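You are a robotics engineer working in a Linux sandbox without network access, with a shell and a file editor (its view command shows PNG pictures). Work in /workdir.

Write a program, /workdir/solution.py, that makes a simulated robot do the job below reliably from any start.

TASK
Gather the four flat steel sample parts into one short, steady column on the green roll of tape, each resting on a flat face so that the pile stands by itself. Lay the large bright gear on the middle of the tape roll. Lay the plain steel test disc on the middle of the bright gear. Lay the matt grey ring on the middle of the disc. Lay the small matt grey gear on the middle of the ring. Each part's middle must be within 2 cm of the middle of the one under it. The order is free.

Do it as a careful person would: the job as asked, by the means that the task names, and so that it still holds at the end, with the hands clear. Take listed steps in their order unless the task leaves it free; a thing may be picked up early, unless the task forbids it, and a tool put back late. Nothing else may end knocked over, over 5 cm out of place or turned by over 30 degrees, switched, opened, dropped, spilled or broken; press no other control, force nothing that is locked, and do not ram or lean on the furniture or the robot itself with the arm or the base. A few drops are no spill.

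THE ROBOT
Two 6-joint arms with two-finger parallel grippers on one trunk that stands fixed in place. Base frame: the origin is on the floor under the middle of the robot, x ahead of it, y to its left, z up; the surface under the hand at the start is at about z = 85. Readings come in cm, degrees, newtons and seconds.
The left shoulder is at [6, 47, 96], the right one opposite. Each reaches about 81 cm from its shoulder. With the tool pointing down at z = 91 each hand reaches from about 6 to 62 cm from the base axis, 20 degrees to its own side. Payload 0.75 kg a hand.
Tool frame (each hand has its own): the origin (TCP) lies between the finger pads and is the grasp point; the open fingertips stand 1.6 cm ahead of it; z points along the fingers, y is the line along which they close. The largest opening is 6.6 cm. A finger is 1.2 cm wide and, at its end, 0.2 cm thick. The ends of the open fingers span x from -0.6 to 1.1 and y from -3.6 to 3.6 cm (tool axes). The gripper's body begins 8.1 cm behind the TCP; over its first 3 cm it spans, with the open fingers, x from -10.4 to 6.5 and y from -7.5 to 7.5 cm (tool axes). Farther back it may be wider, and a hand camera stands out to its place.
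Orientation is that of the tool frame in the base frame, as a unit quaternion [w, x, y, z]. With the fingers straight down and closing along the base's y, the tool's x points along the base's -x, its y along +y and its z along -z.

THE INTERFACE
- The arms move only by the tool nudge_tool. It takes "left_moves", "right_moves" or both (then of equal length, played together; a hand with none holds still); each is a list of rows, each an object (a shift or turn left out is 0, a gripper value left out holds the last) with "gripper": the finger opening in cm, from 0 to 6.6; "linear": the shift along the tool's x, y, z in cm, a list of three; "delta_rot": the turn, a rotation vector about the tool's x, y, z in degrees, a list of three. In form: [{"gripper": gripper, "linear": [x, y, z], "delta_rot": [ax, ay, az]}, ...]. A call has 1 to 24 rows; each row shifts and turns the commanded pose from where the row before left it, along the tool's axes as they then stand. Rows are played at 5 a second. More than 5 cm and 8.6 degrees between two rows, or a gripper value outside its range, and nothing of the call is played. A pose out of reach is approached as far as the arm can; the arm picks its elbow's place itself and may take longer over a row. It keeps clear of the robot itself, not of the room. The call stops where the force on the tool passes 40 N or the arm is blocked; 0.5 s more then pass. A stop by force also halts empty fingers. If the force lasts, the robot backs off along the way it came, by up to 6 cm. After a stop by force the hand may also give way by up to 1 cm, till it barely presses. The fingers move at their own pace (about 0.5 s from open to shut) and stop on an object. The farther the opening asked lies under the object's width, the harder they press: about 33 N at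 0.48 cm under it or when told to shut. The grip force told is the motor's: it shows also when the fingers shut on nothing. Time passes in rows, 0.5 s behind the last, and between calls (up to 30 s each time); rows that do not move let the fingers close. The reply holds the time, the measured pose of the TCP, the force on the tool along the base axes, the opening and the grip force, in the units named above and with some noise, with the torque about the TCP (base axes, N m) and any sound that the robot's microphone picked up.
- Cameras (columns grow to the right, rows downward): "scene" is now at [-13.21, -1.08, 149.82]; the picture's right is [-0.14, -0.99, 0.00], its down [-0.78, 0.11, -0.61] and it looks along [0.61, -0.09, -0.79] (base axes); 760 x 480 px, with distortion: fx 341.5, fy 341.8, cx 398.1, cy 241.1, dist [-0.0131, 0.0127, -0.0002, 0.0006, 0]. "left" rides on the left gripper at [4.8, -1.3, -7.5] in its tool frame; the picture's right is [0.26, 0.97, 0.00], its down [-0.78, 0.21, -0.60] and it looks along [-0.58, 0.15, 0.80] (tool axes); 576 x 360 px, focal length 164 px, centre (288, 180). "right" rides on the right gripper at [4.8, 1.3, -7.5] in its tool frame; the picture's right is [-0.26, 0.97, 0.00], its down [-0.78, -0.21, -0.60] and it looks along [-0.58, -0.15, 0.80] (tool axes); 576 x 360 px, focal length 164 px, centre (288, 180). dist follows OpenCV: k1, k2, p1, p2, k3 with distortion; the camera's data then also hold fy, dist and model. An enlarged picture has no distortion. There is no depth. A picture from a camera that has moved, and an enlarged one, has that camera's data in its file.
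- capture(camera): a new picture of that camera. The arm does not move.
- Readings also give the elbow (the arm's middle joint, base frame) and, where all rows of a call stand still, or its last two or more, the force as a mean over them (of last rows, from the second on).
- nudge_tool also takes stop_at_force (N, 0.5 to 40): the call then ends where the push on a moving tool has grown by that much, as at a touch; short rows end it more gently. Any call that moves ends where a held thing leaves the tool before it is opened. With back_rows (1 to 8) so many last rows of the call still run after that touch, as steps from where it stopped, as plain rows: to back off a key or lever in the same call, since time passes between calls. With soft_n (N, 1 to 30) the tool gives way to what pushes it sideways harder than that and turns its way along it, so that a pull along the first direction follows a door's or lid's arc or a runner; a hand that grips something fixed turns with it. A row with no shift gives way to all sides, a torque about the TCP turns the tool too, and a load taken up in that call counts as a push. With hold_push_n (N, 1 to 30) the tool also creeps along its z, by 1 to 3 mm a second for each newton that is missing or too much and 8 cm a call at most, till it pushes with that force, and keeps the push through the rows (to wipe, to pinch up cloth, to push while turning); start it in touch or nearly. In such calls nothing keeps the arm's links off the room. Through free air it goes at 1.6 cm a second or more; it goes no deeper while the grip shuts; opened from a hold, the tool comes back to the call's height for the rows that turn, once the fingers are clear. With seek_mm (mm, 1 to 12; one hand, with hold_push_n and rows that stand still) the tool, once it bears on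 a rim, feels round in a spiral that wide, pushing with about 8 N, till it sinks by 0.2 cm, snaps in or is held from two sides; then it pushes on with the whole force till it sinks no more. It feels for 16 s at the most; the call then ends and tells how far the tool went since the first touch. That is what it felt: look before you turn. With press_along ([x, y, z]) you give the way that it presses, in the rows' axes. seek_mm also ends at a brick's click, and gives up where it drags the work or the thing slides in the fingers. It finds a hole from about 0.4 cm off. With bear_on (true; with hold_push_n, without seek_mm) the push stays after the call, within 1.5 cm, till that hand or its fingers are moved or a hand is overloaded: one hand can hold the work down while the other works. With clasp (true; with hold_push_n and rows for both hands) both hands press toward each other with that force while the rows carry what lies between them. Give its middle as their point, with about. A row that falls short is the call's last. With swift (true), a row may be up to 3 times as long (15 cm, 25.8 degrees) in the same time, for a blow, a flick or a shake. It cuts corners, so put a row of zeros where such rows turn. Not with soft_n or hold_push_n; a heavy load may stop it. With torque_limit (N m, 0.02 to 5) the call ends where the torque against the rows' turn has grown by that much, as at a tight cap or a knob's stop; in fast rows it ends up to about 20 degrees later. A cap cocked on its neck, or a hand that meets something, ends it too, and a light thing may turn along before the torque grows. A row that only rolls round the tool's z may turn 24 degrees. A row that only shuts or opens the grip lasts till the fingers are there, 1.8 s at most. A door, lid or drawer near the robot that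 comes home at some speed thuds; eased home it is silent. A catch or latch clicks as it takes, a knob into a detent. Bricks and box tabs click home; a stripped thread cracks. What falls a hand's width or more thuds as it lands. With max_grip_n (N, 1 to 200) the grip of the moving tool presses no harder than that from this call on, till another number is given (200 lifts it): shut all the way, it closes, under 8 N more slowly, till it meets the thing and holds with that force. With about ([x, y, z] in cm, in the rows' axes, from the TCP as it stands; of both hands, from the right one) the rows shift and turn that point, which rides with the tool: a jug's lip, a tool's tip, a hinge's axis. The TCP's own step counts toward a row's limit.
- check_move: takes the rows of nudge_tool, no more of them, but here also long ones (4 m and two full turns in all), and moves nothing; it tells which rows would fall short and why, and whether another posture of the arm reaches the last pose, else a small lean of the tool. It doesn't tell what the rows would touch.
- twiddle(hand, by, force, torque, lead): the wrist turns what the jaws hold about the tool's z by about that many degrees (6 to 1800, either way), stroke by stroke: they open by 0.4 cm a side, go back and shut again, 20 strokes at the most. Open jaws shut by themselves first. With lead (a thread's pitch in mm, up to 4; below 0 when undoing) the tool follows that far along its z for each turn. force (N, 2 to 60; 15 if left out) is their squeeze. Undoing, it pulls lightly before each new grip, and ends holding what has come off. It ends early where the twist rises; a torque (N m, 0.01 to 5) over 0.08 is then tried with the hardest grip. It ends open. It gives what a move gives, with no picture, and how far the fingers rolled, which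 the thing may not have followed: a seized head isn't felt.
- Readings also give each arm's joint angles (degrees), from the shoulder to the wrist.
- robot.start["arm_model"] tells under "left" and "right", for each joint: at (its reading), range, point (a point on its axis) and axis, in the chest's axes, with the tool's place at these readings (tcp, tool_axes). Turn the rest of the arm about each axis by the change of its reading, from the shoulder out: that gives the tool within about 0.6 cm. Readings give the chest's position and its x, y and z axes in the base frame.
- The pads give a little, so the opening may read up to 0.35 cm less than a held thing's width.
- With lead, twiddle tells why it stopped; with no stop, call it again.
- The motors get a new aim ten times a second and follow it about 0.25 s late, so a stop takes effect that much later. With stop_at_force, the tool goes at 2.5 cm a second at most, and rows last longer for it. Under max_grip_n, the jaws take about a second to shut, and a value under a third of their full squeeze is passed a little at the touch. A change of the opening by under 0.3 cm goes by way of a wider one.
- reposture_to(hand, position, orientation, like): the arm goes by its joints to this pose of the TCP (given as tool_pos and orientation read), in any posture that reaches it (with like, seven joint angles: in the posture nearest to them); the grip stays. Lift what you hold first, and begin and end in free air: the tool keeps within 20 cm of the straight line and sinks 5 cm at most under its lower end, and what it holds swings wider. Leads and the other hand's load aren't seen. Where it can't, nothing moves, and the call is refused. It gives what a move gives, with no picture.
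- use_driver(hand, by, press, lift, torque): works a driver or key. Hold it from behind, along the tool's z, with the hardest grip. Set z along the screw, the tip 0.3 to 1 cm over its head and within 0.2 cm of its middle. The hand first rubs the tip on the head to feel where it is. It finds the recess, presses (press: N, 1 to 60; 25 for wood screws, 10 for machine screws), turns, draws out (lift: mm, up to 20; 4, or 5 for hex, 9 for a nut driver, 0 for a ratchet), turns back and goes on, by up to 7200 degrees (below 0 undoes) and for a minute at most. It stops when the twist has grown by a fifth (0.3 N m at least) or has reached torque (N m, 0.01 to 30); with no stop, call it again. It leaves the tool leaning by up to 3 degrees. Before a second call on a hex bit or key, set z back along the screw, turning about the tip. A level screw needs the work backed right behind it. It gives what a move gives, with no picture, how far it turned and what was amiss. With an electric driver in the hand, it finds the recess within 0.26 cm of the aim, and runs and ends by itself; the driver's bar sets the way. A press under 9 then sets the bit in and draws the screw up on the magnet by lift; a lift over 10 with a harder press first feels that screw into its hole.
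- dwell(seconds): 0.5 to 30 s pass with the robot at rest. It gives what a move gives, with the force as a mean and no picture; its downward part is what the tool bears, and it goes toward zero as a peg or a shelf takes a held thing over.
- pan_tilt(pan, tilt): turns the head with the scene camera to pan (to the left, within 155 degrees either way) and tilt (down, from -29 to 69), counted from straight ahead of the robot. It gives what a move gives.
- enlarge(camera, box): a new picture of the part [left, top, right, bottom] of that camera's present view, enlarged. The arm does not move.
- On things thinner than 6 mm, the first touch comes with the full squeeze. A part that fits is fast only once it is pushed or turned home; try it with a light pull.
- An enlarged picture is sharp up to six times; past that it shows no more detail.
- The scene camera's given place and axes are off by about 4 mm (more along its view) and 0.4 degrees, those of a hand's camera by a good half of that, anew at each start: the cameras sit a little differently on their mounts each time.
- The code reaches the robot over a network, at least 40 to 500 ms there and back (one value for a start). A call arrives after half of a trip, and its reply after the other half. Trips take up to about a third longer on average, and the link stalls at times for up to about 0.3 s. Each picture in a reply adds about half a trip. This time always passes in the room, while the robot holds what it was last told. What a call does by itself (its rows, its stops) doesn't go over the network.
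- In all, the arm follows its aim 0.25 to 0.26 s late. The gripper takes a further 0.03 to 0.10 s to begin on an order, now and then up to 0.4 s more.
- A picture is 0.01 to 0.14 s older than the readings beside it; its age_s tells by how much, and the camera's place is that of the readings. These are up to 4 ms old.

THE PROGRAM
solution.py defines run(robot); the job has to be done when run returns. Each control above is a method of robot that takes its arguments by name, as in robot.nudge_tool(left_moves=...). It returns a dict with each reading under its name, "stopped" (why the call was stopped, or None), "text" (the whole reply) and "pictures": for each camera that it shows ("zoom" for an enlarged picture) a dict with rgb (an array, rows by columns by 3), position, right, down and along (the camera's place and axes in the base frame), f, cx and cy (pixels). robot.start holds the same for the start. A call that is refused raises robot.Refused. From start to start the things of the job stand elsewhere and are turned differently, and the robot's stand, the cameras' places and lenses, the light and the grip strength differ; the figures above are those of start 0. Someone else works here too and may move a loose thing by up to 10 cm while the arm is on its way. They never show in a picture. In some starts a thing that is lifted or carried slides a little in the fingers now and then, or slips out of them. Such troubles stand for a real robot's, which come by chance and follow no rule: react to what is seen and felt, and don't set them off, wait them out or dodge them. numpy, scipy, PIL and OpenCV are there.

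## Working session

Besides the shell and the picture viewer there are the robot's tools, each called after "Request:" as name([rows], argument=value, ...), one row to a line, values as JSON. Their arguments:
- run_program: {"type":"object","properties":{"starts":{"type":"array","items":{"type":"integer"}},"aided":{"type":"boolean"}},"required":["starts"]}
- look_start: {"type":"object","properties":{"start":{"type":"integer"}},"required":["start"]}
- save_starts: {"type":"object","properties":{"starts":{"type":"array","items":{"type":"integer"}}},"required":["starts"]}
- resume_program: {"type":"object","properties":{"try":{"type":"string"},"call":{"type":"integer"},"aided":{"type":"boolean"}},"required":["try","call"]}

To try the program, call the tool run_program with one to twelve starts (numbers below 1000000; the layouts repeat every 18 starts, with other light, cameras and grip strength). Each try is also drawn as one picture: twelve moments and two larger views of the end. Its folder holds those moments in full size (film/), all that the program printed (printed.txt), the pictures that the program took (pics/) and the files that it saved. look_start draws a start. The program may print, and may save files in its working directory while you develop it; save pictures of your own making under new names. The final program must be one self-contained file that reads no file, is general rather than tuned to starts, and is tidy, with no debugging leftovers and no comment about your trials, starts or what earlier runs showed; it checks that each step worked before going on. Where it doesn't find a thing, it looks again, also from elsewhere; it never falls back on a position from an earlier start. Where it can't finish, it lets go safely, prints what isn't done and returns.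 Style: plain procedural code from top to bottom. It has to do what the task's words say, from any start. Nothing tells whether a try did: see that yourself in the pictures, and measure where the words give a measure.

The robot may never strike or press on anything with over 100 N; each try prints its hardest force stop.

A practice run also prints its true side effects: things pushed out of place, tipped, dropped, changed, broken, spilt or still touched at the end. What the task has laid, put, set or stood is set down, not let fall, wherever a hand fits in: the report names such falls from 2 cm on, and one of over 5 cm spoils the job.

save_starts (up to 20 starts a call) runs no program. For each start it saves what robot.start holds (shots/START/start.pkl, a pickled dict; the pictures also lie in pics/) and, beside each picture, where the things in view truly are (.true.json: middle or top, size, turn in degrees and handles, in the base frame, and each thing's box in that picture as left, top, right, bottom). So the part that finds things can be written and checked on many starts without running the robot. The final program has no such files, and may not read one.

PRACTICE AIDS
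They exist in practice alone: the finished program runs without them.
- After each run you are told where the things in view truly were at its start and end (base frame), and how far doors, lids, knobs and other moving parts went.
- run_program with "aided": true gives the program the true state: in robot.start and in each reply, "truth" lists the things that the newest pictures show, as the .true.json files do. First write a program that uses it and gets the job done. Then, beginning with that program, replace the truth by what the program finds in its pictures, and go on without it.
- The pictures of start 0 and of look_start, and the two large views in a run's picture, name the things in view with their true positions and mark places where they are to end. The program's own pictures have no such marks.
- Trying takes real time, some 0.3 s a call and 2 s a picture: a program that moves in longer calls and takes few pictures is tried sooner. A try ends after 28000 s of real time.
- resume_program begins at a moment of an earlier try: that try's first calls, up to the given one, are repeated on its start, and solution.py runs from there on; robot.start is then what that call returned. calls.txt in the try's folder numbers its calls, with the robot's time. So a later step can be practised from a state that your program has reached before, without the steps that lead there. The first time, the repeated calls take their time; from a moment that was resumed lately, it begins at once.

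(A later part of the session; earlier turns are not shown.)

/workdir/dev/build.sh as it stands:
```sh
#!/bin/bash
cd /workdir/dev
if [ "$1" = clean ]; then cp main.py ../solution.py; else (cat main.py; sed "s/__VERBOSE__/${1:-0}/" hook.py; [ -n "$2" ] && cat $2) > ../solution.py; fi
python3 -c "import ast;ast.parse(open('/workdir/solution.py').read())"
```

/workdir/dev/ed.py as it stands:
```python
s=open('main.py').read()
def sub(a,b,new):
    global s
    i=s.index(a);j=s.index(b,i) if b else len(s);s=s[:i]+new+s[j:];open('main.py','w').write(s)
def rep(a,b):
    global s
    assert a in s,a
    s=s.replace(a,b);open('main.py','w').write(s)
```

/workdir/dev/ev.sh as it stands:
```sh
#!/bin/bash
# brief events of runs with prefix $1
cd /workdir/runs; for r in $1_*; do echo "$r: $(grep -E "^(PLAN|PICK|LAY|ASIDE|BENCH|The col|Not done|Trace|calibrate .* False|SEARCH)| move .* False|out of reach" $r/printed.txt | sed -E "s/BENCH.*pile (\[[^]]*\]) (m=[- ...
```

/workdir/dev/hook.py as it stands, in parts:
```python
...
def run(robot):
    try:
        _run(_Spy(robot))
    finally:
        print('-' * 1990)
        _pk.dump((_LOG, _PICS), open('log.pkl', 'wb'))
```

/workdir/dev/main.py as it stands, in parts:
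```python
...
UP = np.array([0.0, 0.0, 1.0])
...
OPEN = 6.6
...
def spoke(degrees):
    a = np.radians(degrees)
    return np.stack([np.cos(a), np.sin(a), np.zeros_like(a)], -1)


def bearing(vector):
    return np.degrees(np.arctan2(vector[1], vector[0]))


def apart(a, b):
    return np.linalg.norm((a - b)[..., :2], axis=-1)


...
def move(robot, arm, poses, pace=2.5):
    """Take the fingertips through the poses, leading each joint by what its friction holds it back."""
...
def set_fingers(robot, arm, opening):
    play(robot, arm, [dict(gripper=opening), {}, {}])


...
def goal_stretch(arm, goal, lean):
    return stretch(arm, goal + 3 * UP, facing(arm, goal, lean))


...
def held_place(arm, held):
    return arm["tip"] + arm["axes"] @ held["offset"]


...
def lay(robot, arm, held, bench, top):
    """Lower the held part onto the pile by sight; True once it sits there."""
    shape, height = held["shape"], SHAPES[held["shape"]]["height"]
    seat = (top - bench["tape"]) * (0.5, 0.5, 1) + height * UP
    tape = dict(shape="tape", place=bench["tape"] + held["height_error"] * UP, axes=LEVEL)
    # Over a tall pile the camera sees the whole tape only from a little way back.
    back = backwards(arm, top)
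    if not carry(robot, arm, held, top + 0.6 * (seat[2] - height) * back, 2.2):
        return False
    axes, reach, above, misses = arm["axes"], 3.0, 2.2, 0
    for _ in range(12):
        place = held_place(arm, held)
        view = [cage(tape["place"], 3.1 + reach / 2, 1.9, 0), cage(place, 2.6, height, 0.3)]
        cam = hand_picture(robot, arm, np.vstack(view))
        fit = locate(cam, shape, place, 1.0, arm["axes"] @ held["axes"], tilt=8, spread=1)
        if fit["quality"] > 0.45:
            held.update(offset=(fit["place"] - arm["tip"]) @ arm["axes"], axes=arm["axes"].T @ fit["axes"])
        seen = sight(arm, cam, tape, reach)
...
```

Request:
run_program(starts=[28,15,8], aided=true)

```text
start 28: the program ran to its end; ended at 189 s after 118 calls; force stops 0; side effects: none; picture: runs/010_start28/film.png
truly, at the start (base frame, cm): bright gear middle [42.5, -8.8, 85.5], turned -140.0 degrees; insulating tape middle [45.0, -1.0, 85.9], turned -90.0 degrees; test disc middle [30.4, -12.9, 85.2], turned 107.0 degrees; matt ring middle [33.7, 26.5, 85.6], turned 109.0 degrees; matt gear middle [42.3, 9.2, 85.5], turned -42.0 degrees; finished parts tray middle [56.3, 16.0, 86.1], turned -90.0 degrees; raw parts tray middle [56.5, 45.0, 86.1], turned -90.0 degrees; nut middle [55.0, -11.0, 85.4], turned -90.0 degrees
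truly, at the end (base frame, cm): bright gear middle [44.8, -1.0, 87.4], turned -136.0 degrees; insulating tape middle [45.0, -1.0, 85.9], turned -90.0 degrees; test disc middle [44.9, -0.7, 88.1], turned 102.0 degrees; matt ring middle [44.9, -0.8, 89.0], turned 96.0 degrees; matt gear middle [45.0, -1.0, 90.1], turned -46.0 degrees; raw parts tray middle [56.5, 45.0, 86.1], turned -90.0 degrees; test disc tray middle [58.5, -36.0, 85.9], turned -90.0 degrees; reject tray middle [58.0, -60.0, 86.5], turned -90.0 degrees; nail brush middle [55.0, 67.0, 86.7], turned -10.0 degrees; finished parts tray middle [56.3, 16.0, 86.1], turned -90.0 degrees; rubber stamp middle [58.0, -75.0, 88.9], turned -82.0 degrees; zero count button middle [78.4, -43.5, 92.5], slid to -0.0 (shut 0.0, open 0.4); nut middle [55.0, -11.0, 85.4], turned -90.0 degrees; cell lamp switch middle [78.2, -50.5, 92.7], turned to 90.0 degrees (shut 0.0, open 90.0); stop button middle [78.4, -36.5, 92.5], slid to -0.0 (shut 0.0, open 0.4); reset button middle [78.4, -57.5, 92.5], slid to -0.0 (shut 0.0, open 0.4)
truly, parts that move: pressure knob turns from 0 (shut) to 320 (open) degrees: 240 at the start, 240 to 240 on the way, 240 at the end; zero count button slides from 0 (shut) to 4 (open) mm: -0 at the start, -0 to -0 on the way, -0 at the end; cell lamp switch turns from 0 (shut) to 90 (open) degrees: 90 at the start, 90 to 90 on the way, 90 at the end; stop button slides from 0 (shut) to 4 (open) mm: -0 at the start, -0 to -0 on the way, -0 at the end; start button slides from 0 (shut) to 4 (open) mm: -0 at the start, -0 to -0 on the way, -0 at the end; reset button slides from 0 (shut) to 4 (open) mm: -0 at the start, -0 to -0 on the way, -0 at the end; top tool cabinet drawer slides from 0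 (shut) to 375 (open) mm: 0 at the start, 0 to 0 on the way, 0 at the end
, -1.0, 87.4]/0 td[44.9, -0.7, 88.1]/0 mr[44.9, -0.8, 89.0]/0 mg[45.0, -1.0, 90.1]/0
LAY True
  #111 t=178.2 left w=6.54 g=0.0 F=[3.7, -5.8, 1.4] []
  #112 move left True to [40.   44.18 99.  ] err [ 0.11 -0.1  -0.18] rot [-0.4  0.2 -0.2] elbow 124 w=6.54
BENCH #118 tape [44.49 -0.46 86.9 ] pile [1, 2, 3, 4] m=1.53 top [0.01 0.   3.7 ] edge 25.0 [] 
      TRUE it[45.0, -1.0, 85.9]/0 bg[44.8, -1.0, 87.4]/0 td[44.9, -0.7, 88.1]/0 mr[44.9, -0.8, 89.0]/0 mg[45.0, -1.0, 90.1]/0
The column stands on the tape.
-----------------------------------------------------------------------------------------------------------------------------------------------------------------------------------------------------------------------------------------------------------------------------------------------------------------------------------------------------------------------------------------------------------------------------------------------------------------------------------------------------------------------------------------------------------------------------------------------------------------------------------------------------------------------------------------------------------------------------------------------------------------------------------------------------------------------------------------------------------------------------------------------------------------------------------------------------------------------------------------------------------------------------------------------------------------------------------------------------------------------------------------------------------------------------------------------------------------------------------------------------------------------------------------------------------------------------------------------------------------------------------------------------------------------------------------------------------------------------------------------------------------------------------------------------------------------------------------------------------------------------------------------------------------------------------------------------------------------------------------------------------------------------------------------------------------------------------------------------------------------------------------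-----------------------------------------------------------------------------------------------------------------------------------------------------------------------------

start 15: the program ran to its end; ended at 214 s after 155 calls; force stops 0; side effects: none; picture: runs/010_start15/film.png
truly, at the start (base frame, cm): bright gear middle [41.4, -28.9, 85.5], turned 132.0 degrees; insulating tape middle [45.0, -6.0, 85.9], turned -90.0 degrees; test disc middle [32.7, -14.7, 85.2], turned -3.0 degrees; matt ring middle [30.6, 8.6, 85.6], turned -50.0 degrees; matt gear middle [29.6, -3.2, 85.5], turned 88.0 degrees; nut middle [55.0, -16.0, 85.4], turned -90.0 degrees; finished parts tray middle [56.3, 11.0, 86.1], turned -90.0 degrees; test disc tray middle [58.5, -41.0, 85.9], turned -90.0 degrees
truly, at the end (base frame, cm): bright gear middle [45.1, -5.8, 87.4], turned 162.0 degrees; insulating tape middle [45.0, -6.0, 85.9], turned -90.0 degrees; test disc middle [45.2, -5.9, 88.1], turned -3.0 degrees; matt ring middle [45.2, -5.7, 89.0], turned -66.0 degrees; matt gear middle [45.2, -5.8, 90.1], turned 70.0 degrees; raw parts tray middle [56.5, 40.0, 86.1], turned -90.0 degrees; test disc tray middle [58.5, -41.0, 85.9], turned -90.0 degrees; nail brush middle [55.0, 62.0, 86.7], turned -10.0 degrees; reject tray middle [58.0, -65.0, 86.5], turned -90.0 degrees; nut middle [55.0, -16.0, 85.4], turned -90.0 degrees; pressure knob middle [55.5, 80.0, 99.3], turned to 240.0 degrees (shut 0.0, open 320.0); stop button middle [78.3, -41.5, 92.5], slid to -0.0 (shut 0.0, open 0.4); zero count button middle [78.3, -48.5, 92.5], slid to -0.0 (shut 0.0, open 0.4); finished parts tray middle [56.3, 11.0, 86.1], turned -90.0 degrees; start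 button middle [78.3, -34.5, 92.5], slid to -0.0 (shut 0.0, open 0.4); cell lamp switch middle [78.2, -55.5, 92.7], turned to 90.0 degrees (shut 0.0, open 90.0)
truly, parts that move: pressure knob turns from 0 (shut) to 320 (open) degrees: 240 at the start, 240 to 240 on the way, 240 at the end; stop button slides from 0 (shut) to 4 (open) mm: -0 at the start, -0 to -0 on the way, -0 at the end; zero count button slides from 0 (shut) to 4 (open) mm: -0 at the start, -0 to -0 on the way, -0 at the end; start button slides from 0 (shut) to 4 (open) mm: -0 at the start, -0 to -0 on the way, -0 at the end; cell lamp switch turns from 0 (shut) to 90 (open) degrees: 90 at the start, 90 to 90 on the way, 90 at the end; main switch turns from 0 (shut) to 90 (open) degrees: 90 at the start, 90 to 90 on the way, 90 at the end
.8, 87.4]/0 td[45.2, -5.9, 88.1]/0 mr[45.2, -5.8, 89.0]/0 mg[45.2, -5.8, 90.1]/1
LAY True
  #148 t=204.8 right w=6.58 g=0.0 F=[-1.7, -0.6, -2.7] []
  #149 move right True to [ 40.   -44.17  99.  ] err [-0.17  0.01 -0.23] rot [0.9 0.2 0. ] elbow 123 w=6.58
BENCH #155 tape [45.98 -5.3  86.9 ] pile [1, 2, 3, 4] m=1.26 top [0.24 0.2  3.7 ] edge 26.0 [] 
      TRUE it[45.0, -6.0, 85.9]/0 bg[45.1, -5.8, 87.4]/0 td[45.2, -5.9, 88.1]/0 mr[45.2, -5.7, 89.0]/0 mg[45.2, -5.8, 90.1]/0
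The column stands on the tape.
----------------------------------------------------------------------------------------------------------------------------------------------------------------------------------------------------------------------------------------------------------------------------------------------------------------------------------------------------------------------------------------------------------------------------------------------------------------------------------------------------------------------------------------------------------------------------------------------------------------------------------------------------------------------------------------------------------------------------------------------------------------------------------------------------------------------------------------------------------------------------------------------------------------------------------------------------------------------------------------------------------------------------------------------------------------------------------------------------------------------------------------------------------------------------------------------------------------------------------------------------------------------------------------------------------------------------------------------------------------------------------------------------------------------------------------------------------------------------------------------------------------------------------------------------------------------------------------------------------------------------------------------------------------------------------------------------------------------------------------------------------------------------------------------------------------------------------------------------------------------------------------------------------------------------------------------------------------------------------------------------------------------------------------------------------------------

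start 8: the program ran to its end; ended at 294 s after 173 calls; force stops 0; side effects: none; picture: runs/010_start8/film.png
truly, at the start (base frame, cm): bright gear middle [36.8, -30.2, 85.5], turned 179.0 degrees; insulating tape middle [45.0, -1.0, 85.9], turned -90.0 degrees; test disc middle [34.7, -2.7, 85.2], turned 3.0 degrees; matt ring middle [28.9, 6.0, 85.6], turned -93.0 degrees; matt gear middle [31.5, 16.1, 85.5], turned -179.0 degrees; nut middle [55.0, -11.0, 85.4], turned -90.0 degrees; finished parts tray middle [56.3, 16.0, 86.1], turned -90.0 degrees; test disc tray middle [58.5, -36.0, 85.9], turned -90.0 degrees; raw parts tray middle [56.5, 45.0, 86.1], turned -90.0 degrees
truly, at the end (base frame, cm): bright gear middle [45.2, -0.7, 87.4], turned -157.0 degrees; insulating tape middle [45.0, -1.0, 85.9], turned -90.0 degrees; test disc middle [45.1, -0.7, 88.1], turned 31.0 degrees; matt ring middle [45.0, -0.7, 89.0], turned -138.0 degrees; matt gear middle [44.7, -0.9, 90.1], turned 179.0 degrees; raw parts tray middle [56.5, 45.0, 86.1], turned -90.0 degrees; test disc tray middle [58.5, -36.0, 85.9], turned -90.0 degrees; reject tray middle [58.0, -60.0, 86.5], turned -90.0 degrees; nail brush middle [55.0, 67.0, 86.7], turned -10.0 degrees; finished parts tray middle [56.3, 16.0, 86.1], turned -90.0 degrees; rubber stamp middle [58.0, -75.0, 88.9], turned -82.0 degrees; nut middle [55.0, -11.0, 85.4], turned -90.0 degrees; zero count button middle [78.3, -43.5, 92.5], slid to -0.0 (shut 0.0, open 0.4); cell lamp switch middle [78.2, -50.5, 92.7], turned to 90.0 degrees (shut 0.0, open 90.0); stop button middle [78.3, -36.5, 92.5], slid to -0.0 (shut 0.0, open 0.4); reset button middle [78.3, -57.5, 92.5], slid to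 -0.0 (shut 0.0, open 0.4)
truly, parts that move: pressure knob turns from 0 (shut) to 320 (open) degrees: 240 at the start, 240 to 240 on the way, 240 at the end; zero count button slides from 0 (shut) to 4 (open) mm: -0 at the start, -0 to -0 on the way, -0 at the end; cell lamp switch turns from 0 (shut) to 90 (open) degrees: 90 at the start, 90 to 90 on the way, 90 at the end; stop button slides from 0 (shut) to 4 (open) mm: -0 at the start, -0 to -0 on the way, -0 at the end; reset button slides from 0 (shut) to 4 (open) mm: -0 at the start, -0 to -0 on the way, -0 at the end; start button slides from 0 (shut) to 4 (open) mm: -0 at the start, -0 to -0 on the way, -0 at the end; top tool cabinet drawer slides from 0 (shut) to 375 (open) mm: 0 at the start, 0 to 0 on the way, 0 at the end
-0.7, 87.4]/0 td[45.1, -0.7, 88.1]/0 mr[45.0, -0.7, 89.0]/0 mg[44.8, -0.9, 90.1]/0
LAY True
  #166 t=283.0 left w=6.6 g=0.0 F=[5.2, -5.3, -0.3] []
  #167 move left True to [40.   44.18 99.  ] err [ 0.49  0.07 -0.02] rot [-0.3 -0.2 -0.5] elbow 125 w=6.6
BENCH #173 tape [45.11 -0.93 86.9 ] pile [1, 2, 3, 4] m=1.41 top [-0.31  0.17  3.7 ] edge 25.5 [] 
      TRUE it[45.0, -1.0, 85.9]/0 bg[45.2, -0.7, 87.4]/0 td[45.1, -0.7, 88.1]/0 mr[45.0, -0.7, 89.0]/0 mg[44.7, -0.9, 90.1]/0
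The column stands on the tape.
----------------------------------------------------------------------------------------------------------------------------------------------------------------------------------------------------------------------------------------------------------------------------------------------------------------------------------------------------------------------------------------------------------------------------------------------------------------------------------------------------------------------------------------------------------------------------------------------------------------------------------------------------------------------------------------------------------------------------------------------------------------------------------------------------------------------------------------------------------------------------------------------------------------------------------------------------------------------------------------------------------------------------------------------------------------------------------------------------------------------------------------------------------------------------------------------------------------------------------------------------------------------------------------------------------------------------------------------------------------------------------------------------------------------------------------------------------------------------------------------------------------------------------------------------------------------------------------------------------------------------------------------------------------------------------------------------------------------------------------------------------------------------------------------------------------------------------------------------------------------------------------------------------------------------------------------------------------------------------------------------------------------------------------------------------------------
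```

```bash
cd /workdir/dev; ./ev.sh 010; python3 stats.py 010
```

```text
010_start15: | [] m=1.66 gear right swing 0 lean 28 room 8.66 PICK None | [] m=1.66 gear right swing 0 lean 28 room 13.12 pick laid | [1] m=1.42 disc right swing 0 lean 28 room 6.21 pick laid | [1 2] m=1.23 ring right swing 0 lean 28 room 2.97 pick laid | [1 2 3] m=1.31 gear right swing 0 lean 28 room 6.24 pick   #118 move right False to [45.04 -6.32 91.91] err [-0.   -0.07 -0.1 ] rot [-0.1 -0.   0.1] elbow 80 LAY False | [1 2 3 4] m=1.36 gear right swing 0 lean 28 room 2.81 pick laid | [1 2 3 4] m=1.26 The column stands on the tape. 
010_start28: | [] m=1.85 gear right swing 0 lean 28 room 2.97 pick laid | [1] m=1.50 disc right swing 0 lean 28 room 13.96 pick laid | [1 2] m=1.26 ring left swing 0 lean 28 room 12.9 pick laid | [1 2 3] m=1.53 gear left swing 0 lean 28 room 2.67 pick laid | [1 2 3 4] m=1.53 The column stands on the tape. 
010_start8: | [] m=1.58 gear right swing 0 lean 28 room 14.29 pick laid | [1] m=1.52 disc right swing 0 lean 28 room 3.74 PICK None | [1] m=1.51 disc right swing 0 lean 28 room 9.92 pick laid | [1 2] m=1.35 ring right swing 0 lean 28 room 6.87 pick   #94 move right False to [44.5  -1.38 90.33] err [-4.92  1.88 -0.57] rot [-0.5  0.4  5.6] elbow 73  LAY False | [1 2] m=1.36 ring right swing 0 lean 28 room 3.43 pick   #113 move right False to [44.56 -1.31 90.39] err [-5.56  2.08 -0.6 ] rot [-0.5  0.1  6.1] elbow 74 LAY False | [1 2] m=1.34 ring right swing 30 lean 28 room 1.88 pick laid | [1 2 3] m=1.45 gear left swing 0 lean 28 room 12.81 pick laid | [1 2 3 4] m=1.41 The column stands on the tape. 
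010_start8 15 pick gear [ 0.11  0.51 -0.12] 4.6 0.72
arrive gap   12 [1.   1.12 1.57 2.08 2.39 2.48 2.5 ]
held d       43 [0.04 0.05 0.06 0.09 0.15 0.18 0.19]
held q disc  11 [0.64 0.64 0.65 0.7  0.72 0.74 0.75]
held q gear  22 [0.56 0.57 0.61 0.68 0.72 0.74 0.75]
held q ring  10 [0.56 0.57 0.58 0.62 0.69 0.69 0.69]
held tilt    43 [0.   0.   0.   0.   2.27 2.82 3.1 ]
margin0      4 [1.58 1.59 1.61 1.66 1.8  1.84 1.85]
margin1      4 [1.42 1.43 1.44 1.51 1.52 1.52 1.52]
margin2      5 [1.23 1.24 1.25 1.34 1.35 1.36 1.36]
margin3      3 [1.31 1.32 1.34 1.45 1.52 1.53 1.53]
margin4      4 [1.26 1.26 1.29 1.39 1.49 1.52 1.53]
pick q disc  20 [0.05 0.22 0.51 0.76 0.79 0.79 0.79]
pick q gear  34 [0.07 0.44 0.64 0.75 0.78 0.8  0.8 ]
pick q ring  23 [0.58 0.59 0.62 0.69 0.73 0.74 0.75]
pick1 dxy    16 [0.09 0.25 0.65 1.04 1.45 1.58 1.63]
pick1 dz     16 [-0.85 -0.83 -0.77 -0.24 -0.02  0.05  0.07]
pick1 tilt   16 [0.12 0.14 0.23 1.4  3.35 4.55 4.88]
pickN dxy    59 [0.   0.   0.01 0.03 0.21 0.35 0.52]
pickN dz     59 [-0.21 -0.12 -0.03  0.    0.03  0.11  0.18]
pickN tilt   59 [0.01 0.01 0.03 0.13 1.24 2.86 4.57]
tape q       43 [0.68 0.69 0.71 0.76 0.79 0.81 0.82]
tape1 dxy    12 [0.38 0.42 0.57 1.14 1.21 1.23 1.24]
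tape1 dz     12 [-0.12 -0.12 -0.11 -0.07  0.    0.07  0.09]
tape1 tilt   12 [0.12 0.15 0.27 0.74 1.56 1.68 1.7 ]
tapeN d      31 [0.   0.01 0.02 0.03 0.06 0.12 0.13]
tapeN tilt   31 [0.02 0.03 0.04 0.09 0.17 0.2  0.2 ]
```

```bash
cd /workdir/dev; grep -h -A3 "^PICK (" ../runs/010*/printed.txt | cut -c1-260 | grep -vE "fit (gear|disc|ring)" | sed 's/tilt=.*it\[/ it[/' | cut -c1-230
cat > drop.py <<'E'

# ---- development: let parts go over the rim of the pile or over other parts ----
_carry = carry
_lay = lay
_DROP = dict(rng=None, n=0)
def lay(robot, arm, held, bench, top):
    if _DROP['rng'] is None: _DROP['rng'] = np.random.default_rng(int(robot.start['pictures']['scene']['f'] * 1000))
    rng = _DROP['rng']
    if _DROP['n'] < 5 and apart(held_place(arm, held), top) > 5 and rng.random() < 0.65:
        _DROP['n'] += 1
        others = [p['place'] for p in bench['loose'].values() if apart(p['place'], arm['tip']) > 4 and 25 < goal_stretch(arm, p['place'], 28) < 54]
        if others and rng.random() < 0.5:
            d = rng.uniform(1.5, 3.6)
            spot = others[rng.integers(len(others))] + d * spoke(rng.uniform(0, 360))
            print('DROP on part', held['shape'], round(d, 1))
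        else:
            d = rng.uniform(3.2, 4.6)
            spot = top + d * spoke(bearing(held_place(arm, held) - top) + rng.uniform(-30, 30))
            print('DROP on rim', held['shape'], round(d, 1))
        _carry(robot, arm, held, spot, 2.2)
        move(robot, arm, [(arm['tip'] - rng.uniform(0.5, 1.5) * UP, arm['axes'])])
        set_fingers(robot, arm, OPEN)
        return False
    return _lay(robot, arm, held, bench, top)
E
sed -i 's/|SEARCH)/|SEARCH|DROP)/; s/s\/PLAN \/\//s\/PLAN \/\/; s\/ *#[0-9]* move .* False.*\/STOP\/; s\/swing 0 lean 28 \/\//' ev.sh
python3 - <<'E'
from ed import *
rep('* back, 2.2)','* back, 2.5)');rep('3.0, 2.2, 0','3.0, 2.5, 0')
E
sed -i "s/print('-' \* 1990)/print('-' * 2600)/" hook.py
./build.sh 0 drop.py
```

```text
PICK (array([-0.43,  0.  , -0.64]), -0.06)
  #35 move right True to [45.92 -5.36 89.27] err [-0.04 -0.04 -0.01] rot [ 0.1 -0.1 -0.1] elbow 80 w=3.7
  #36 fit tape s=0.81 q=0.76 at [45.04 -6.06 86.72] d=[-0.94 -0.77 -0.12]  it[45.0, -6.0, 85.9]/0 bg[45.8, -5.4, 89.6]/4 td[32.7, -14.7, 85.2]/0 mr[30.6, 8.6, 85.6]/0 mg[29.6, -3.2, 85.5]/0
--
PICK (array([-0.11,  0.  , -0.33]), -0.18)
  #66 move right True to [45.75 -5.5  90.07] err [-0.02 -0.12 -0.21] rot [-0.5  0.3 -0. ] elbow 78 w=3.98
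  #67 fit tape s=0.86 q=0.78 at [45.1  -5.98 86.7 ] d=[-0.88 -0.69 -0.01]  it[45.0, -6.0, 85.9]/0 bg[45.1, -5.8, 87.4]/0 td[45.6, -5.7, 90.1]/2 mr[30.6, 8.6, 85.6]/0 mg[29.6, -3.2, 85.5]/0
--
PICK (array([-0.38,  0.  , -0.62]), -0.31)
  #94 move right True to [45.63 -5.85 90.77] err [-0.05  0.17  0.02] rot [ 0.1 -0.1  0.3] elbow 80 w=3.81
  #95 fit tape s=0.85 q=0.75 at [45.03 -5.97 86.68] d=[-0.95 -0.67  0.09]  it[45.0, -6.0, 85.9]/0 bg[45.1, -5.8, 87.4]/0 td[45.2, -5.9, 88.1]/0 mr[45.4, -5.7, 91.1]/0 mg[29.6, -3.2, 85.5]/0
--
PICK (array([-0.34,  0.  , -0.6 ]), -0.2)
  #118 t=164.7 right w=0.01 g=26.0 F=[-5.1, -5.6, -1.7] ['stopped in row 18 (right hand): the held thing left the tool; the commanded pose is now the measured one']
  #118 move right False to [45.04 -6.32 91.91] err [-0.   -0.07 -0.1 ] rot [-0.1 -0.   0.1] elbow 80 w=0.01
LAY False
--
PICK (array([-0.35, -0.  , -0.61]), -0.13)
  #140 move right True to [44.84 -6.49 91.97] err [ 0.06 -0.1  -0.2 ] rot [-0.1  0.1  0. ] elbow 82 w=3.68
  #141 fit tape s=0.84 q=0.75 at [45.07 -6.03 86.69] d=[-0.91 -0.73 -0.08]  it[45.0, -6.0, 85.9]/0 bg[45.1, -5.8, 87.4]/0 td[45.2, -5.9, 88.1]/0 mr[45.1, -5.8, 89.0]/0 mg[44.9, -6.5, 92.1]/0
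--
PICK (array([-0.36, -0.  , -0.6 ]), -0.25)
  #23 move right True to [44.46 -0.49 89.15] err [-0.34  0.22 -0.05] rot [0.1 0.1 0.3] elbow 71 w=3.96
  #24 fit tape s=0.82 q=0.75 at [44.96 -0.77 86.57] d=[ 0.48 -0.31 -0.08]  it[45.0, -1.0, 85.9]/0 bg[44.3, -0.5, 89.6]/1 td[30.4, -12.9, 85.2]/0 mr[33.7, 26.5, 85.6]/0 mg[42.3, 9.2, 85.5]/0
--
PICK (array([-0.12,  0.  , -0.25]), -0.28)
  #52 move right True to [43.95 -0.87 90.04] err [-0.26 -0.1  -0.72] rot [-0.9  0.5  0.4] elbow 73 w=4.01
  #53 fit tape s=0.80 q=0.77 at [44.96 -0.79 86.57] d=[ 0.48 -0.34 -0.04]  it[45.0, -1.0, 85.9]/0 bg[44.8, -1.0, 87.4]/0 td[43.7, -1.3, 89.7]/1 mr[33.7, 26.5, 85.6]/0 mg[42.3, 9.2, 85.5]/0
--
PICK (array([-0.27, -0.  , -0.62]), 0.03)
  #77 move left True to [43.8   0.46 91.15] err [ 0.24  0.05 -0.04] rot [-0.  -0.1  0.1] elbow 72 w=4.03
  #78 fit tape s=0.73 q=0.68 at [44.93 -0.88 86.82] d=[ 0.44 -0.43 -0.11]  it[45.0, -1.0, 85.9]/0 bg[44.8, -1.0, 87.4]/0 td[44.9, -0.7, 88.1]/0 mr[44.0, 0.3, 91.3]/1 mg[42.3, 9.2, 85.5]/0
--
PICK (array([-0.3 , -0.  , -0.63]), 0.01)
  #103 move left True to [43.41  1.01 92.11] err [ 0.27 -0.05  0.17] rot [-0.1 -0.2  0.2] elbow 72 w=3.94
  #104 fit tape s=0.76 q=0.72 at [44.97 -0.95 86.81] d=[ 0.48 -0.49 -0.1 ]  it[45.0, -1.0, 85.9]/0 bg[44.8, -1.0, 87.4]/0 td[44.9, -0.7, 88.1]/0 mr[44.9, -0.8, 89.0]/0 mg[43.6, 0.8, 92.6]/0
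--
PICK (array([-0.39, -0.  , -0.7 ]), -0.6)
  #24 move right True to [45.09 -0.94 88.7 ] err [-0.09  0.14  0.25] rot [ 0.3 -0.4  0.1] elbow 64 w=3.67
  #25 fit tape s=0.78 q=0.70 at [45.7  -1.97 86.21] d=[ 0.59 -1.04 -0.09]  it[45.0, -1.0, 85.9]/0 bg[44.5, 0.2, 89.8]/3 td[34.7, -2.7, 85.2]/0 mr[28.9, 6.0, 85.6]/0 mg[31.5, 16.1, 85.5]/0
--
PICK (array([-0.2 ,  0.  , -0.37]), -0.69)
  #68 move right True to [44.88 -1.11 89.49] err [ 0.    0.21 -0.14] rot [-0.4  0.2  0.4] elbow 64 w=4.05
  #69 fit tape s=0.77 q=0.70 at [45.7  -1.98 86.22] d=[ 0.59 -1.05  0.01]  it[45.0, -1.0, 85.9]/0 bg[45.2, -0.7, 87.4]/0 td[44.2, 0.0, 90.2]/1 mr[28.9, 6.0, 85.6]/0 mg[31.5, 16.1, 85.5]/0
--
PICK (array([-0.46,  0.  , -0.61]), -0.71)
  #94 t=159.0 right w=0.0 g=25.3 F=[10.0, 12.1, 2.3] ['stopped in row 12 (right hand): the held thing left the tool; the commanded pose is now the measured one']
  #94 move right False to [44.5  -1.38 90.33] err [-4.92  1.88 -0.57] rot [-0.5  0.4  5.6] elbow 73 w=0.0
LAY False
--
PICK (array([-0.35,  0.  , -0.58]), -0.73)
  #113 t=192.1 right w=0.0 g=23.6 F=[7.4, 13.2, 1.6] ['stopped in row 9 (right hand): the held thing left the tool; the commanded pose is now the measured one']
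  #113 move right False to [44.56 -1.31 90.39] err [-5.56  2.08 -0.6 ] rot [-0.5  0.1  6.1] elbow 74 w=0.0
LAY False
--
PICK (array([-0.35, -0.  , -0.63]), -0.66)
  #136 move right True to [44.56 -1.3  90.42] err [-0.23 -0.28 -0.61] rot [-0.5  0.8 -0. ] elbow 69 w=4.07
  #137 fit tape s=0.74 q=0.70 at [45.6  -2.06 86.18] d=[ 0.49 -1.13 -0.07]  it[45.0, -1.0, 85.9]/0 bg[45.2, -0.7, 87.4]/0 td[45.1, -0.7, 88.1]/0 mr[43.7, -0.7, 90.7]/2 mg[31.5, 16.1, 85.5]/0
--
PICK (array([-0.43,  0.  , -0.58]), -0.02)
  #160 move left True to [43.98  0.72 92.06] err [-0.51 -0.13 -0.32] rot [ 0.3  0.1 -0.6] elbow 71 w=3.95
  #161 fit tape s=0.77 q=0.71 at [44.94 -1.27 86.83] d=[-0.17 -0.34 -0.04]  it[45.0, -1.0, 85.9]/0 bg[45.2, -0.7, 87.4]/0 td[45.1, -0.7, 88.1]/0 mr[45.0, -0.7, 89.0]/0 mg[43.7, 0.9, 92.0]/1
```

Request:
run_program(starts=[18,19,20,21,22,23], aided=true)

```text
start 18: the program ran to its end; ended at 385 s after 272 calls; force stops 0; side effects: none; picture: runs/011_start18/film.png
truly, at the start (base frame, cm): bright gear middle [48.7, -24.6, 85.5], turned 124.0 degrees; insulating tape middle [45.0, -6.0, 85.9], turned -90.0 degrees; test disc middle [37.4, -10.8, 85.2], turned -55.0 degrees; matt ring middle [30.7, 22.4, 85.6], turned -148.0 degrees; matt gear middle [32.0, 14.8, 85.5], turned 25.0 degrees; finished parts tray middle [56.3, 11.0, 86.1], turned -90.0 degrees; rubber stamp middle [58.0, -80.0, 88.9], turned -82.0 degrees; reject tray middle [58.0, -65.0, 86.5], turned -90.0 degrees; job card pad middle [57.0, -91.0, 85.4], turned -93.0 degrees; raw parts tray middle [56.5, 40.0, 86.1], turned -90.0 degrees; nut middle [55.0, -16.0, 85.4], turned -90.0 degrees; top tool cabinet drawer middle [41.3, -73.0, 63.8], slid to 0.0 (shut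 0.0, open 37.5); steel shaft middle [54.6, -108.6, 89.5], turned -90.0 degrees
truly, at the end (base frame, cm): bright gear middle [44.9, -5.6, 87.4], turned -49.0 degrees; insulating tape middle [45.1, -5.9, 85.9], turned -89.0 degrees; test disc middle [40.6, -7.8, 86.2], turned -64.0 degrees; matt ring middle [30.7, 22.4, 85.6], turned -148.0 degrees; matt gear middle [32.0, 14.8, 85.5], turned 25.0 degrees; raw parts tray middle [56.5, 40.0, 86.1], turned -90.0 degrees; test disc tray middle [58.5, -41.0, 85.9], turned -90.0 degrees; nail brush middle [55.0, 62.0, 86.7], turned -10.0 degrees; reject tray middle [58.0, -65.0, 86.5], turned -90.0 degrees; nut middle [55.0, -16.0, 85.4], turned -90.0 degrees; pressure knob middle [55.5, 80.0, 99.3], turned to 240.0 degrees (shut 0.0, open 320.0); stop button middle [78.4, -41.5, 92.5], slid to -0.0 (shut 0.0, open 0.4); zero count button middle [78.4, -48.5, 92.5], slid to -0.0 (shut 0.0, open 0.4); finished parts tray middle [56.3, 11.0, 86.1], turned -90.0 degrees; start button middle [78.4, -34.5, 92.5], slid to -0.0 (shut 0.0, open 0.4); cell lamp switch middle [78.2, -55.5, 92.7], turned to 90.0 degrees (shut 0.0, open 90.0)
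truly, parts that move: top tool cabinet drawer slides from 0 (shut) to 375 (open) mm: 0 at the start, 0 to 0 on the way, 0 at the end; pressure knob turns from 0 (shut) to 320 (open) degrees: 240 at the start, 240 to 240 on the way, 240 at the end; stop button slides from 0 (shut) to 4 (open) mm: -0 at the start, -0 to -0 on the way, -0 at the end; zero count button slides from 0 (shut) to 4 (open) mm: -0 at the start, -0 to -0 on the way, -0 at the end; start button slides from 0 (shut) to 4 (open) mm: -0 at the start, -0 to -0 on the way, -0 at the end; cell lamp switch turns from 0 (shut) to 90 (open) degrees: 90 at the start, 90 to 90 on the way, 90 at the end; main switch turns from 0 (shut) to 90 (open) degrees: 90 at the start, 90 to 90 on the way, 90 at the end; time dial turns from 0 (shut) to 135 (open) degrees: 45 at the start, 45 to 45 on the way, 45 at the end
-------------------------------------------------------------------------------------------------------------------------------------------------------------------------------------------------------------------------------------------------------------------------------------------------------------------------------------------------------------------------------------------------------------------------------------------------------------------------------------------------------------------------------------------------------------------------------------------------------------------------------------------------------------------------------------------------------------------------------------------------------------------------------------------------------------------------------------------------------------------------------------------------------------------------------------------------------------------------------------------------------------------------------------------------------------------------------------------------------------------------------------------------------------------------------------------------------------------------------------------------------------------------------------------------------------------------------------------------------------------------------------------------------------------------------------------------------------------------------------------------------------------------------------------------------------------------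--------------------------------------------------------------------------------------------------------------------------------------------------------------------------------------------------------------------------------------------------------------------------------------------------------------------------------------------------------------------------------------------------------------------------------------------------------------------------------------------------------------------------------------------------------------------------------------------------------------------------------------------------------------------------------------------------------------------------------------------------------------------------------------------------------------------------------------------------------------------------------------------------------------------------------------------------------------------------------------------------------------------------

start 19: the program ran to its end; ended at 424 s after 231 calls; force stops 0; side effects: none; picture: runs/011_start19/film.png
truly, at the start (base frame, cm): bright gear middle [42.9, -25.2, 85.5], turned -27.0 degrees; insulating tape middle [45.0, -1.0, 85.9], turned -90.0 degrees; test disc middle [44.9, -11.0, 85.2], turned -111.0 degrees; matt ring middle [43.2, 19.7, 85.6], turned 90.0 degrees; matt gear middle [31.0, 5.1, 85.5], turned -118.0 degrees; nut middle [55.0, -11.0, 85.4], turned -90.0 degrees; finished parts tray middle [56.3, 16.0, 86.1], turned -90.0 degrees; test disc tray middle [58.5, -36.0, 85.9], turned -90.0 degrees; raw parts tray middle [56.5, 45.0, 86.1], turned -90.0 degrees
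truly, at the end (base frame, cm): bright gear middle [45.1, -0.7, 87.4], turned -8.0 degrees; insulating tape middle [45.0, -1.0, 85.9], turned -90.0 degrees; test disc middle [31.0, -12.8, 85.2], turned -80.0 degrees; matt ring middle [43.2, 19.7, 85.6], turned 90.0 degrees; matt gear middle [31.0, 5.1, 85.5], turned -117.0 degrees; raw parts tray middle [56.5, 45.0, 86.1], turned -90.0 degrees; test disc tray middle [58.5, -36.0, 85.9], turned -90.0 degrees; reject tray middle [58.0, -60.0, 86.5], turned -90.0 degrees; nail brush middle [55.0, 67.0, 86.7], turned -10.0 degrees; finished parts tray middle [56.3, 16.0, 86.1], turned -90.0 degrees; rubber stamp middle [58.0, -75.0, 88.9], turned -82.0 degrees; zero count button middle [78.3, -43.5, 92.5], slid to -0.0 (shut 0.0, open 0.4); nut middle [55.0, -11.0, 85.4], turned -90.0 degrees; cell lamp switch middle [78.2, -50.5, 92.7], turned to 90.0 degrees (shut 0.0, open 90.0); stop button middle [78.3, -36.5, 92.5], slid to -0.0 (shut 0.0, open 0.4); reset button middle [78.3, -57.5, 92.5], slid to -0.0 (shut 0.0, open 0.4)
truly, parts that move: zero count button slides from 0 (shut) to 4 (open) mm: -0 at the start, -0 to -0 on the way, -0 at the end; cell lamp switch turns from 0 (shut) to 90 (open) degrees: 90 at the start, 90 to 90 on the way, 90 at the end; stop button slides from 0 (shut) to 4 (open) mm: -0 at the start, -0 to -0 on the way, -0 at the end; reset button slides from 0 (shut) to 4 (open) mm: -0 at the start, -0 to -0 on the way, -0 at the end; start button slides from 0 (shut) to 4 (open) mm: -0 at the start, -0 to -0 on the way, -0 at the end; main switch turns from 0 (shut) to 90 (open) degrees: 90 at the start, 90 to 90 on the way, 90 at the end; time dial turns from 0 (shut) to 135 (open) degrees: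 45 at the start, 45 to 45 on the way, 45 at the end
-------------------------------------------------------------------------------------------------------------------------------------------------------------------------------------------------------------------------------------------------------------------------------------------------------------------------------------------------------------------------------------------------------------------------------------------------------------------------------------------------------------------------------------------------------------------------------------------------------------------------------------------------------------------------------------------------------------------------------------------------------------------------------------------------------------------------------------------------------------------------------------------------------------------------------------------------------------------------------------------------------------------------------------------------------------------------------------------------------------------------------------------------------------------------------------------------------------------------------------------------------------------------------------------------------------------------------------------------------------------------------------------------------------------------------------------------------------------------------------------------------------------------------------------------------------------------------------------------------------------------------------------------------------------------------------------------------------------------------------------------------------------------------------------------------------------------------------------------------------------------------------------------------------------------------------------------------------------------------------------------------------------------------------------------------------------------------------------------------------------------------------------------------------------------------------------------------------------------------------------------------------------------------------------------------------------------------------------------------------------------------------------------------------------------------------------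--------------------------------------------------------------------------------------------------------------------------------------------------------

start 20: the program ran to its end; ended at 316 s after 222 calls; force stops 0; side effects: none; picture: runs/011_start20/film.png
truly, at the start (base frame, cm): bright gear middle [27.3, -27.6, 85.5], turned -174.0 degrees; insulating tape middle [45.0, -6.0, 85.9], turned -90.0 degrees; test disc middle [42.2, -21.1, 85.2], turned 172.0 degrees; matt ring middle [36.9, 18.2, 85.6], turned 61.0 degrees; matt gear middle [33.5, -13.7, 85.5], turned 171.0 degrees; finished parts tray middle [56.3, 11.0, 86.1], turned -90.0 degrees; nut middle [55.0, -16.0, 85.4], turned -90.0 degrees; test disc tray middle [58.5, -41.0, 85.9], turned -90.0 degrees
truly, at the end (base frame, cm): bright gear middle [45.1, -5.9, 87.4], turned -160.0 degrees; insulating tape middle [45.0, -5.8, 85.9], turned -91.0 degrees; test disc middle [45.2, -6.0, 88.1], turned -175.0 degrees; matt ring middle [43.1, -1.8, 86.6], turned 34.0 degrees; matt gear middle [33.5, -13.7, 85.5], turned 171.0 degrees; raw parts tray middle [56.5, 40.0, 86.1], turned -90.0 degrees; test disc tray middle [58.5, -41.0, 85.9], turned -90.0 degrees; nail brush middle [55.0, 62.0, 86.7], turned -10.0 degrees; reject tray middle [58.0, -65.0, 86.5], turned -90.0 degrees; nut middle [55.0, -16.0, 85.4], turned -90.0 degrees; stop button middle [78.3, -41.5, 92.5], slid to -0.0 (shut 0.0, open 0.4); zero count button middle [78.3, -48.5, 92.5], slid to -0.0 (shut 0.0, open 0.4); pressure knob middle [55.5, 80.0, 99.3], turned to 240.0 degrees (shut 0.0, open 320.0); finished parts tray middle [56.7, 11.1, 86.1], turned -89.0 degrees; start button middle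 [78.3, -34.5, 92.5], slid to -0.0 (shut 0.0, open 0.4); cell lamp switch middle [78.2, -55.5, 92.7], turned to 90.0 degrees (shut 0.0, open 90.0)
truly, parts that move: pressure knob turns from 0 (shut) to 320 (open) degrees: 240 at the start, 240 to 240 on the way, 240 at the end; stop button slides from 0 (shut) to 4 (open) mm: -0 at the start, -0 to -0 on the way, -0 at the end; zero count button slides from 0 (shut) to 4 (open) mm: -0 at the start, -0 to -0 on the way, -0 at the end; start button slides from 0 (shut) to 4 (open) mm: -0 at the start, -0 to -0 on the way, -0 at the end; cell lamp switch turns from 0 (shut) to 90 (open) degrees: 90 at the start, 90 to 90 on the way, 90 at the end; main switch turns from 0 (shut) to 90 (open) degrees: 90 at the start, 90 to 90 on the way, 90 at the end; reset button slides from 0 (shut) to 4 (open) mm: -0 at the start, -0 to -0 on the way, -0 at the end; time dial turns from 0 (shut) to 135 (open) degrees: 45 at the start, 45 to 45 on the way, 45 at the end
-------------------------------------------------------------------------------------------------------------------------------------------------------------------------------------------------------------------------------------------------------------------------------------------------------------------------------------------------------------------------------------------------------------------------------------------------------------------------------------------------------------------------------------------------------------------------------------------------------------------------------------------------------------------------------------------------------------------------------------------------------------------------------------------------------------------------------------------------------------------------------------------------------------------------------------------------------------------------------------------------------------------------------------------------------------------------------------------------------------------------------------------------------------------------------------------------------------------------------------------------------------------------------------------------------------------------------------------------------------------------------------------------------------------------------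--------------------------------------------------------------------------------------------------------------------------------------------------------------------------------------------------------------------------------------------------------------------------------------------------------------------------------------------------------------------------------------------------------------------------------------------------------------------------------------------------------------------------------------------------------------------------------------------------------------------------------------------------------------------------------------------------------------------------------------------------------------------------------------------------------------------------------------------------------------------------------------------------------------------------------------------------------------------------------------------------------------------------------------------------------------------------------------------------------------------------------------------------------------------

start 21: the program ran to its end; ended at 522 s after 317 calls; force stops 0; side effects: none; picture: runs/011_start21/film.png
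truly, at the start (base frame, cm): bright gear middle [39.9, -22.2, 85.5], turned 10.0 degrees; insulating tape middle [50.0, -1.0, 85.9], turned -90.0 degrees; test disc middle [44.5, -15.2, 85.2], turned 52.0 degrees; matt ring middle [36.4, 19.2, 85.6], turned 146.0 degrees; matt gear middle [42.1, 4.5, 85.5], turned 83.0 degrees; finished parts tray middle [61.3, 16.0, 86.1], turned -90.0 degrees; nut middle [60.0, -11.0, 85.4], turned -90.0 degrees; test disc tray middle [63.5, -36.0, 85.9], turned -90.0 degrees
truly, at the end (base frame, cm): bright gear middle [50.1, -0.8, 87.4], turned 28.0 degrees; insulating tape middle [50.0, -0.8, 85.9], turned -90.0 degrees; test disc middle [50.0, -0.8, 88.1], turned -132.0 degrees; matt ring middle [49.8, -0.7, 89.0], turned 88.0 degrees; matt gear middle [49.8, -0.9, 90.1], turned 84.0 degrees; raw parts tray middle [61.5, 45.0, 86.1], turned -90.0 degrees; test disc tray middle [63.5, -36.0, 85.9], turned -90.0 degrees; reject tray middle [63.0, -60.0, 86.5], turned -90.0 degrees; finished parts tray middle [61.3, 16.0, 86.1], turned -90.0 degrees; rubber stamp middle [63.0, -75.0, 88.9], turned -82.0 degrees; nut middle [60.0, -11.0, 85.4], turned -90.0 degrees; zero count button middle [83.3, -43.5, 92.5], slid to -0.0 (shut 0.0, open 0.4); cell lamp switch middle [83.2, -50.5, 92.7], turned to 90.0 degrees (shut 0.0, open 90.0); stop button middle [83.3, -36.5, 92.5], slid to -0.0 (shut 0.0, open 0.4)
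truly, parts that move: zero count button slides from 0 (shut) to 4 (open) mm: -0 at the start, -0 to -0 on the way, -0 at the end; cell lamp switch turns from 0 (shut) to 90 (open) degrees: 90 at the start, 90 to 90 on the way, 90 at the end; start button slides from 0 (shut) to 4 (open) mm: -0 at the start, -0 to -0 on the way, -0 at the end; stop button slides from 0 (shut) to 4 (open) mm: -0 at the start, -0 to -0 on the way, -0 at the end; main switch turns from 0 (shut) to 90 (open) degrees: 90 at the start, 90 to 90 on the way, 90 at the end; top tool cabinet drawer slides from 0 (shut) to 375 (open) mm: 0 at the start, 0 to 0 on the way, 0 at the end
-----------------------------------------------------------------------------------------------------------------------------------------------------------------------------------------------------------------------------------------------------------------------------------------------------------------------------------------------------------------------------------------------------------------------------------------------------------------------------------------------------------------------------------------------------------------------------------------------------------------------------------------------------------------------------------------------------------------------------------------------------------------------------------------------------------------------------------------------------------------------------------------------------------------------------------------------------------------------------------------------------------------------------------------------------------------------------------------------------------------------------------------------------------------------------------------------------------------------------------------------------------------------------------------------------------------------------------------------------------------------------------------------------------------------------------------------------------------------------------------------------------------------------------------------------------------------------------------------------------------------------------------------------------------------------------------------------------------------------------------------------------------------------------------------------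----------------------------------------------------------------------------------------------------------------------------------------------------------------------------------------------------------------------------------------------------------------------------------------------------------------------------------------------------------------------------------------------------------------------------------------------------------------------------------------------------------------------------------------------------------------------------------------------------------------------------------------------------------------------------------------------------------------------------------------------------------------------------------------------

start 22: the program ran to its end; ended at 217 s after 139 calls; force stops 0; side effects: none; picture: runs/011_start22/film.png
truly, at the start (base frame, cm): bright gear middle [28.8, -15.1, 85.5], turned 175.0 degrees; insulating tape middle [45.0, -1.0, 85.9], turned -90.0 degrees; test disc middle [28.7, 1.0, 85.2], turned 169.0 degrees; matt ring middle [43.4, 20.9, 85.6], turned 141.0 degrees; matt gear middle [37.5, 6.3, 85.5], turned 165.0 degrees; nut middle [55.0, -11.0, 85.4], turned -90.0 degrees; finished parts tray middle [56.3, 16.0, 86.1], turned -90.0 degrees
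truly, at the end (base frame, cm): bright gear middle [42.3, 2.5, 86.5], turned -173.0 degrees; insulating tape middle [45.2, -1.2, 85.9], turned -91.0 degrees; test disc middle [28.7, 1.0, 85.2], turned 169.0 degrees; matt ring middle [43.4, 20.9, 85.6], turned 141.0 degrees; matt gear middle [37.5, 6.3, 85.5], turned 165.0 degrees; raw parts tray middle [56.5, 45.0, 86.1], turned -90.0 degrees; test disc tray middle [58.5, -36.0, 85.9], turned -90.0 degrees; reject tray middle [58.0, -60.0, 86.5], turned -90.0 degrees; nail brush middle [55.0, 67.0, 86.7], turned -10.0 degrees; finished parts tray middle [57.6, 15.7, 86.1], turned -87.0 degrees; rubber stamp middle [58.0, -75.0, 88.9], turned -82.0 degrees; zero count button middle [78.4, -43.5, 92.5], slid to -0.0 (shut 0.0, open 0.4); nut middle [55.0, -11.0, 85.4], turned -90.0 degrees; cell lamp switch middle [78.2, -50.5, 92.7], turned to 90.0 degrees (shut 0.0, open 90.0); stop button middle [78.4, -36.5, 92.5], slid to -0.0 (shut 0.0, open 0.4); reset button middle [78.4, -57.5, 92.5], slid to -0.0 (shut 0.0, open 0.4)
truly, parts that move: pressure knob turns from 0 (shut) to 320 (open) degrees: 240 at the start, 240 to 240 on the way, 240 at the end; zero count button slides from 0 (shut) to 4 (open) mm: -0 at the start, -0 to -0 on the way, -0 at the end; cell lamp switch turns from 0 (shut) to 90 (open) degrees: 90 at the start, 90 to 90 on the way, 90 at the end; stop button slides from 0 (shut) to 4 (open) mm: -0 at the start, -0 to -0 on the way, -0 at the end; reset button slides from 0 (shut) to 4 (open) mm: -0 at the start, -0 to -0 on the way, -0 at the end; start button slides from 0 (shut) to 4 (open) mm: -0 at the start, -0 to -0 on the way, -0 at the end; top tool cabinet drawer slides from 0 (shut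) to 375 (open) mm: 0 at the start, 0 to 0 on the way, 0 at the end
----------------------------------------------------------------------------------------------------------------------------------------------------------------------------------------------------------------------------------------------------------------------------------------------------------------------------------------------------------------------------------------------------------------------------------------------------------------------------------------------------------------------------------------------------------------------------------------------------------------------------------------------------------------------------------------------------------------------------------------------------------------------------------------------------------------------------------------------------------------------------------------------------------------------------------------------------------------------------------------------------------------------------------------------------------------------------------------------------------------------------------------------------------------------------------------------------------------------------------------------------------------------------------------------------------------------------------------------------------------------------------------------------------------------------------------------------------------------------------------------------------------------------------------------------------------------------------------------------------------------------------------------------------------------------------------------------------------------------------------------------------------------------------------------------------------------------------------------------------------------------------------------------------------------------------------------------------------------------------------------------------------------------------------------------------------------------------------------------------------------------------------------------------------------------------------------------------------------------------------------------------------------------------------------------------------------------------------------------------------------------------------------------------------------------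-----------------------------------------------------------------------------------------------------------------------------------------------------------------------

start 23: the program ran to its end; ended at 683 s after 407 calls; force stops 0; side effects: none; picture: runs/011_start23/film.png
truly, at the start (base frame, cm): bright gear middle [38.8, -21.3, 85.5], turned 123.0 degrees; insulating tape middle [45.0, -1.0, 85.9], turned -90.0 degrees; test disc middle [29.8, -2.6, 85.2], turned -87.0 degrees; matt ring middle [34.8, 23.0, 85.6], turned 150.0 degrees; matt gear middle [27.1, 11.9, 85.5], turned 129.0 degrees; finished parts tray middle [56.3, 16.0, 86.1], turned -90.0 degrees; nut middle [55.0, -11.0, 85.4], turned -90.0 degrees; raw parts tray middle [56.5, 45.0, 86.1], turned -90.0 degrees; test disc tray middle [58.5, -36.0, 85.9], turned -90.0 degrees
truly, at the end (base frame, cm): bright gear middle [45.6, -0.4, 87.4], turned 124.0 degrees; insulating tape middle [45.5, -0.4, 85.9], turned -89.0 degrees; test disc middle [45.4, -0.5, 88.1], turned -84.0 degrees; matt ring middle [45.4, -0.3, 89.0], turned 142.0 degrees; matt gear middle [41.2, 0.9, 86.5], turned 95.0 degrees; raw parts tray middle [56.5, 45.0, 86.1], turned -90.0 degrees; test disc tray middle [58.5, -36.0, 85.9], turned -90.0 degrees; reject tray middle [58.0, -60.0, 86.5], turned -90.0 degrees; nail brush middle [55.0, 67.0, 86.7], turned -10.0 degrees; finished parts tray middle [56.4, 15.6, 86.1], turned -90.0 degrees; rubber stamp middle [58.0, -75.0, 88.9], turned -82.0 degrees; zero count button middle [78.3, -43.5, 92.5], slid to -0.0 (shut 0.0, open 0.4); cell lamp switch middle [78.2, -50.5, 92.7], turned to 90.0 degrees (shut 0.0, open 90.0); nut middle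 [55.0, -11.0, 85.4], turned -90.0 degrees; stop button middle [78.3, -36.5, 92.5], slid to -0.0 (shut 0.0, open 0.4); reset button middle [78.3, -57.5, 92.5], slid to -0.0 (shut 0.0, open 0.4)
truly, parts that move: zero count button slides from 0 (shut) to 4 (open) mm: -0 at the start, -0 to -0 on the way, -0 at the end; cell lamp switch turns from 0 (shut) to 90 (open) degrees: 90 at the start, 90 to 90 on the way, 90 at the end; stop button slides from 0 (shut) to 4 (open) mm: -0 at the start, -0 to -0 on the way, -0 at the end; start button slides from 0 (shut) to 4 (open) mm: -0 at the start, -0 to -0 on the way, -0 at the end; reset button slides from 0 (shut) to 4 (open) mm: -0 at the start, -0 to -0 on the way, -0 at the end; top tool cabinet drawer slides from 0 (shut) to 375 (open) mm: 0 at the start, 0 to 0 on the way, 0 at the end
-------------------------------------------------------------------------------------------------------------------------------------------------------------------------------------------------------------------------------------------------------------------------------------------------------------------------------------------------------------------------------------------------------------------------------------------------------------------------------------------------------------------------------------------------------------------------------------------------------------------------------------------------------------------------------------------------------------------------------------------------------------------------------------------------------------------------------------------------------------------------------------------------------------------------------------------------------------------------------------------------------------------------------------------------------------------------------------------------------------------------------------------------------------------------------------------------------------------------------------------------------------------------------------------------------------------------------------------------------------------------------------------------------------------------------------------------------------------------------------------------------------------------------------------------------------------------------------------------------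--------------------------------------------------------------------------------------------------------------------------------------------------------------------------------------------------------------------------------------------------------------------------------------------------------------------------------------------------------------------------------------------------------------------------------------------------------------------------------------------------------------------------------------------------------------------------------------------------------------------------------------------------------------------------------------------------------------------------------------------------------------------------------------------------------------------------------------------------------------------------------------------------------------------------------------------------------------------------------------------
```

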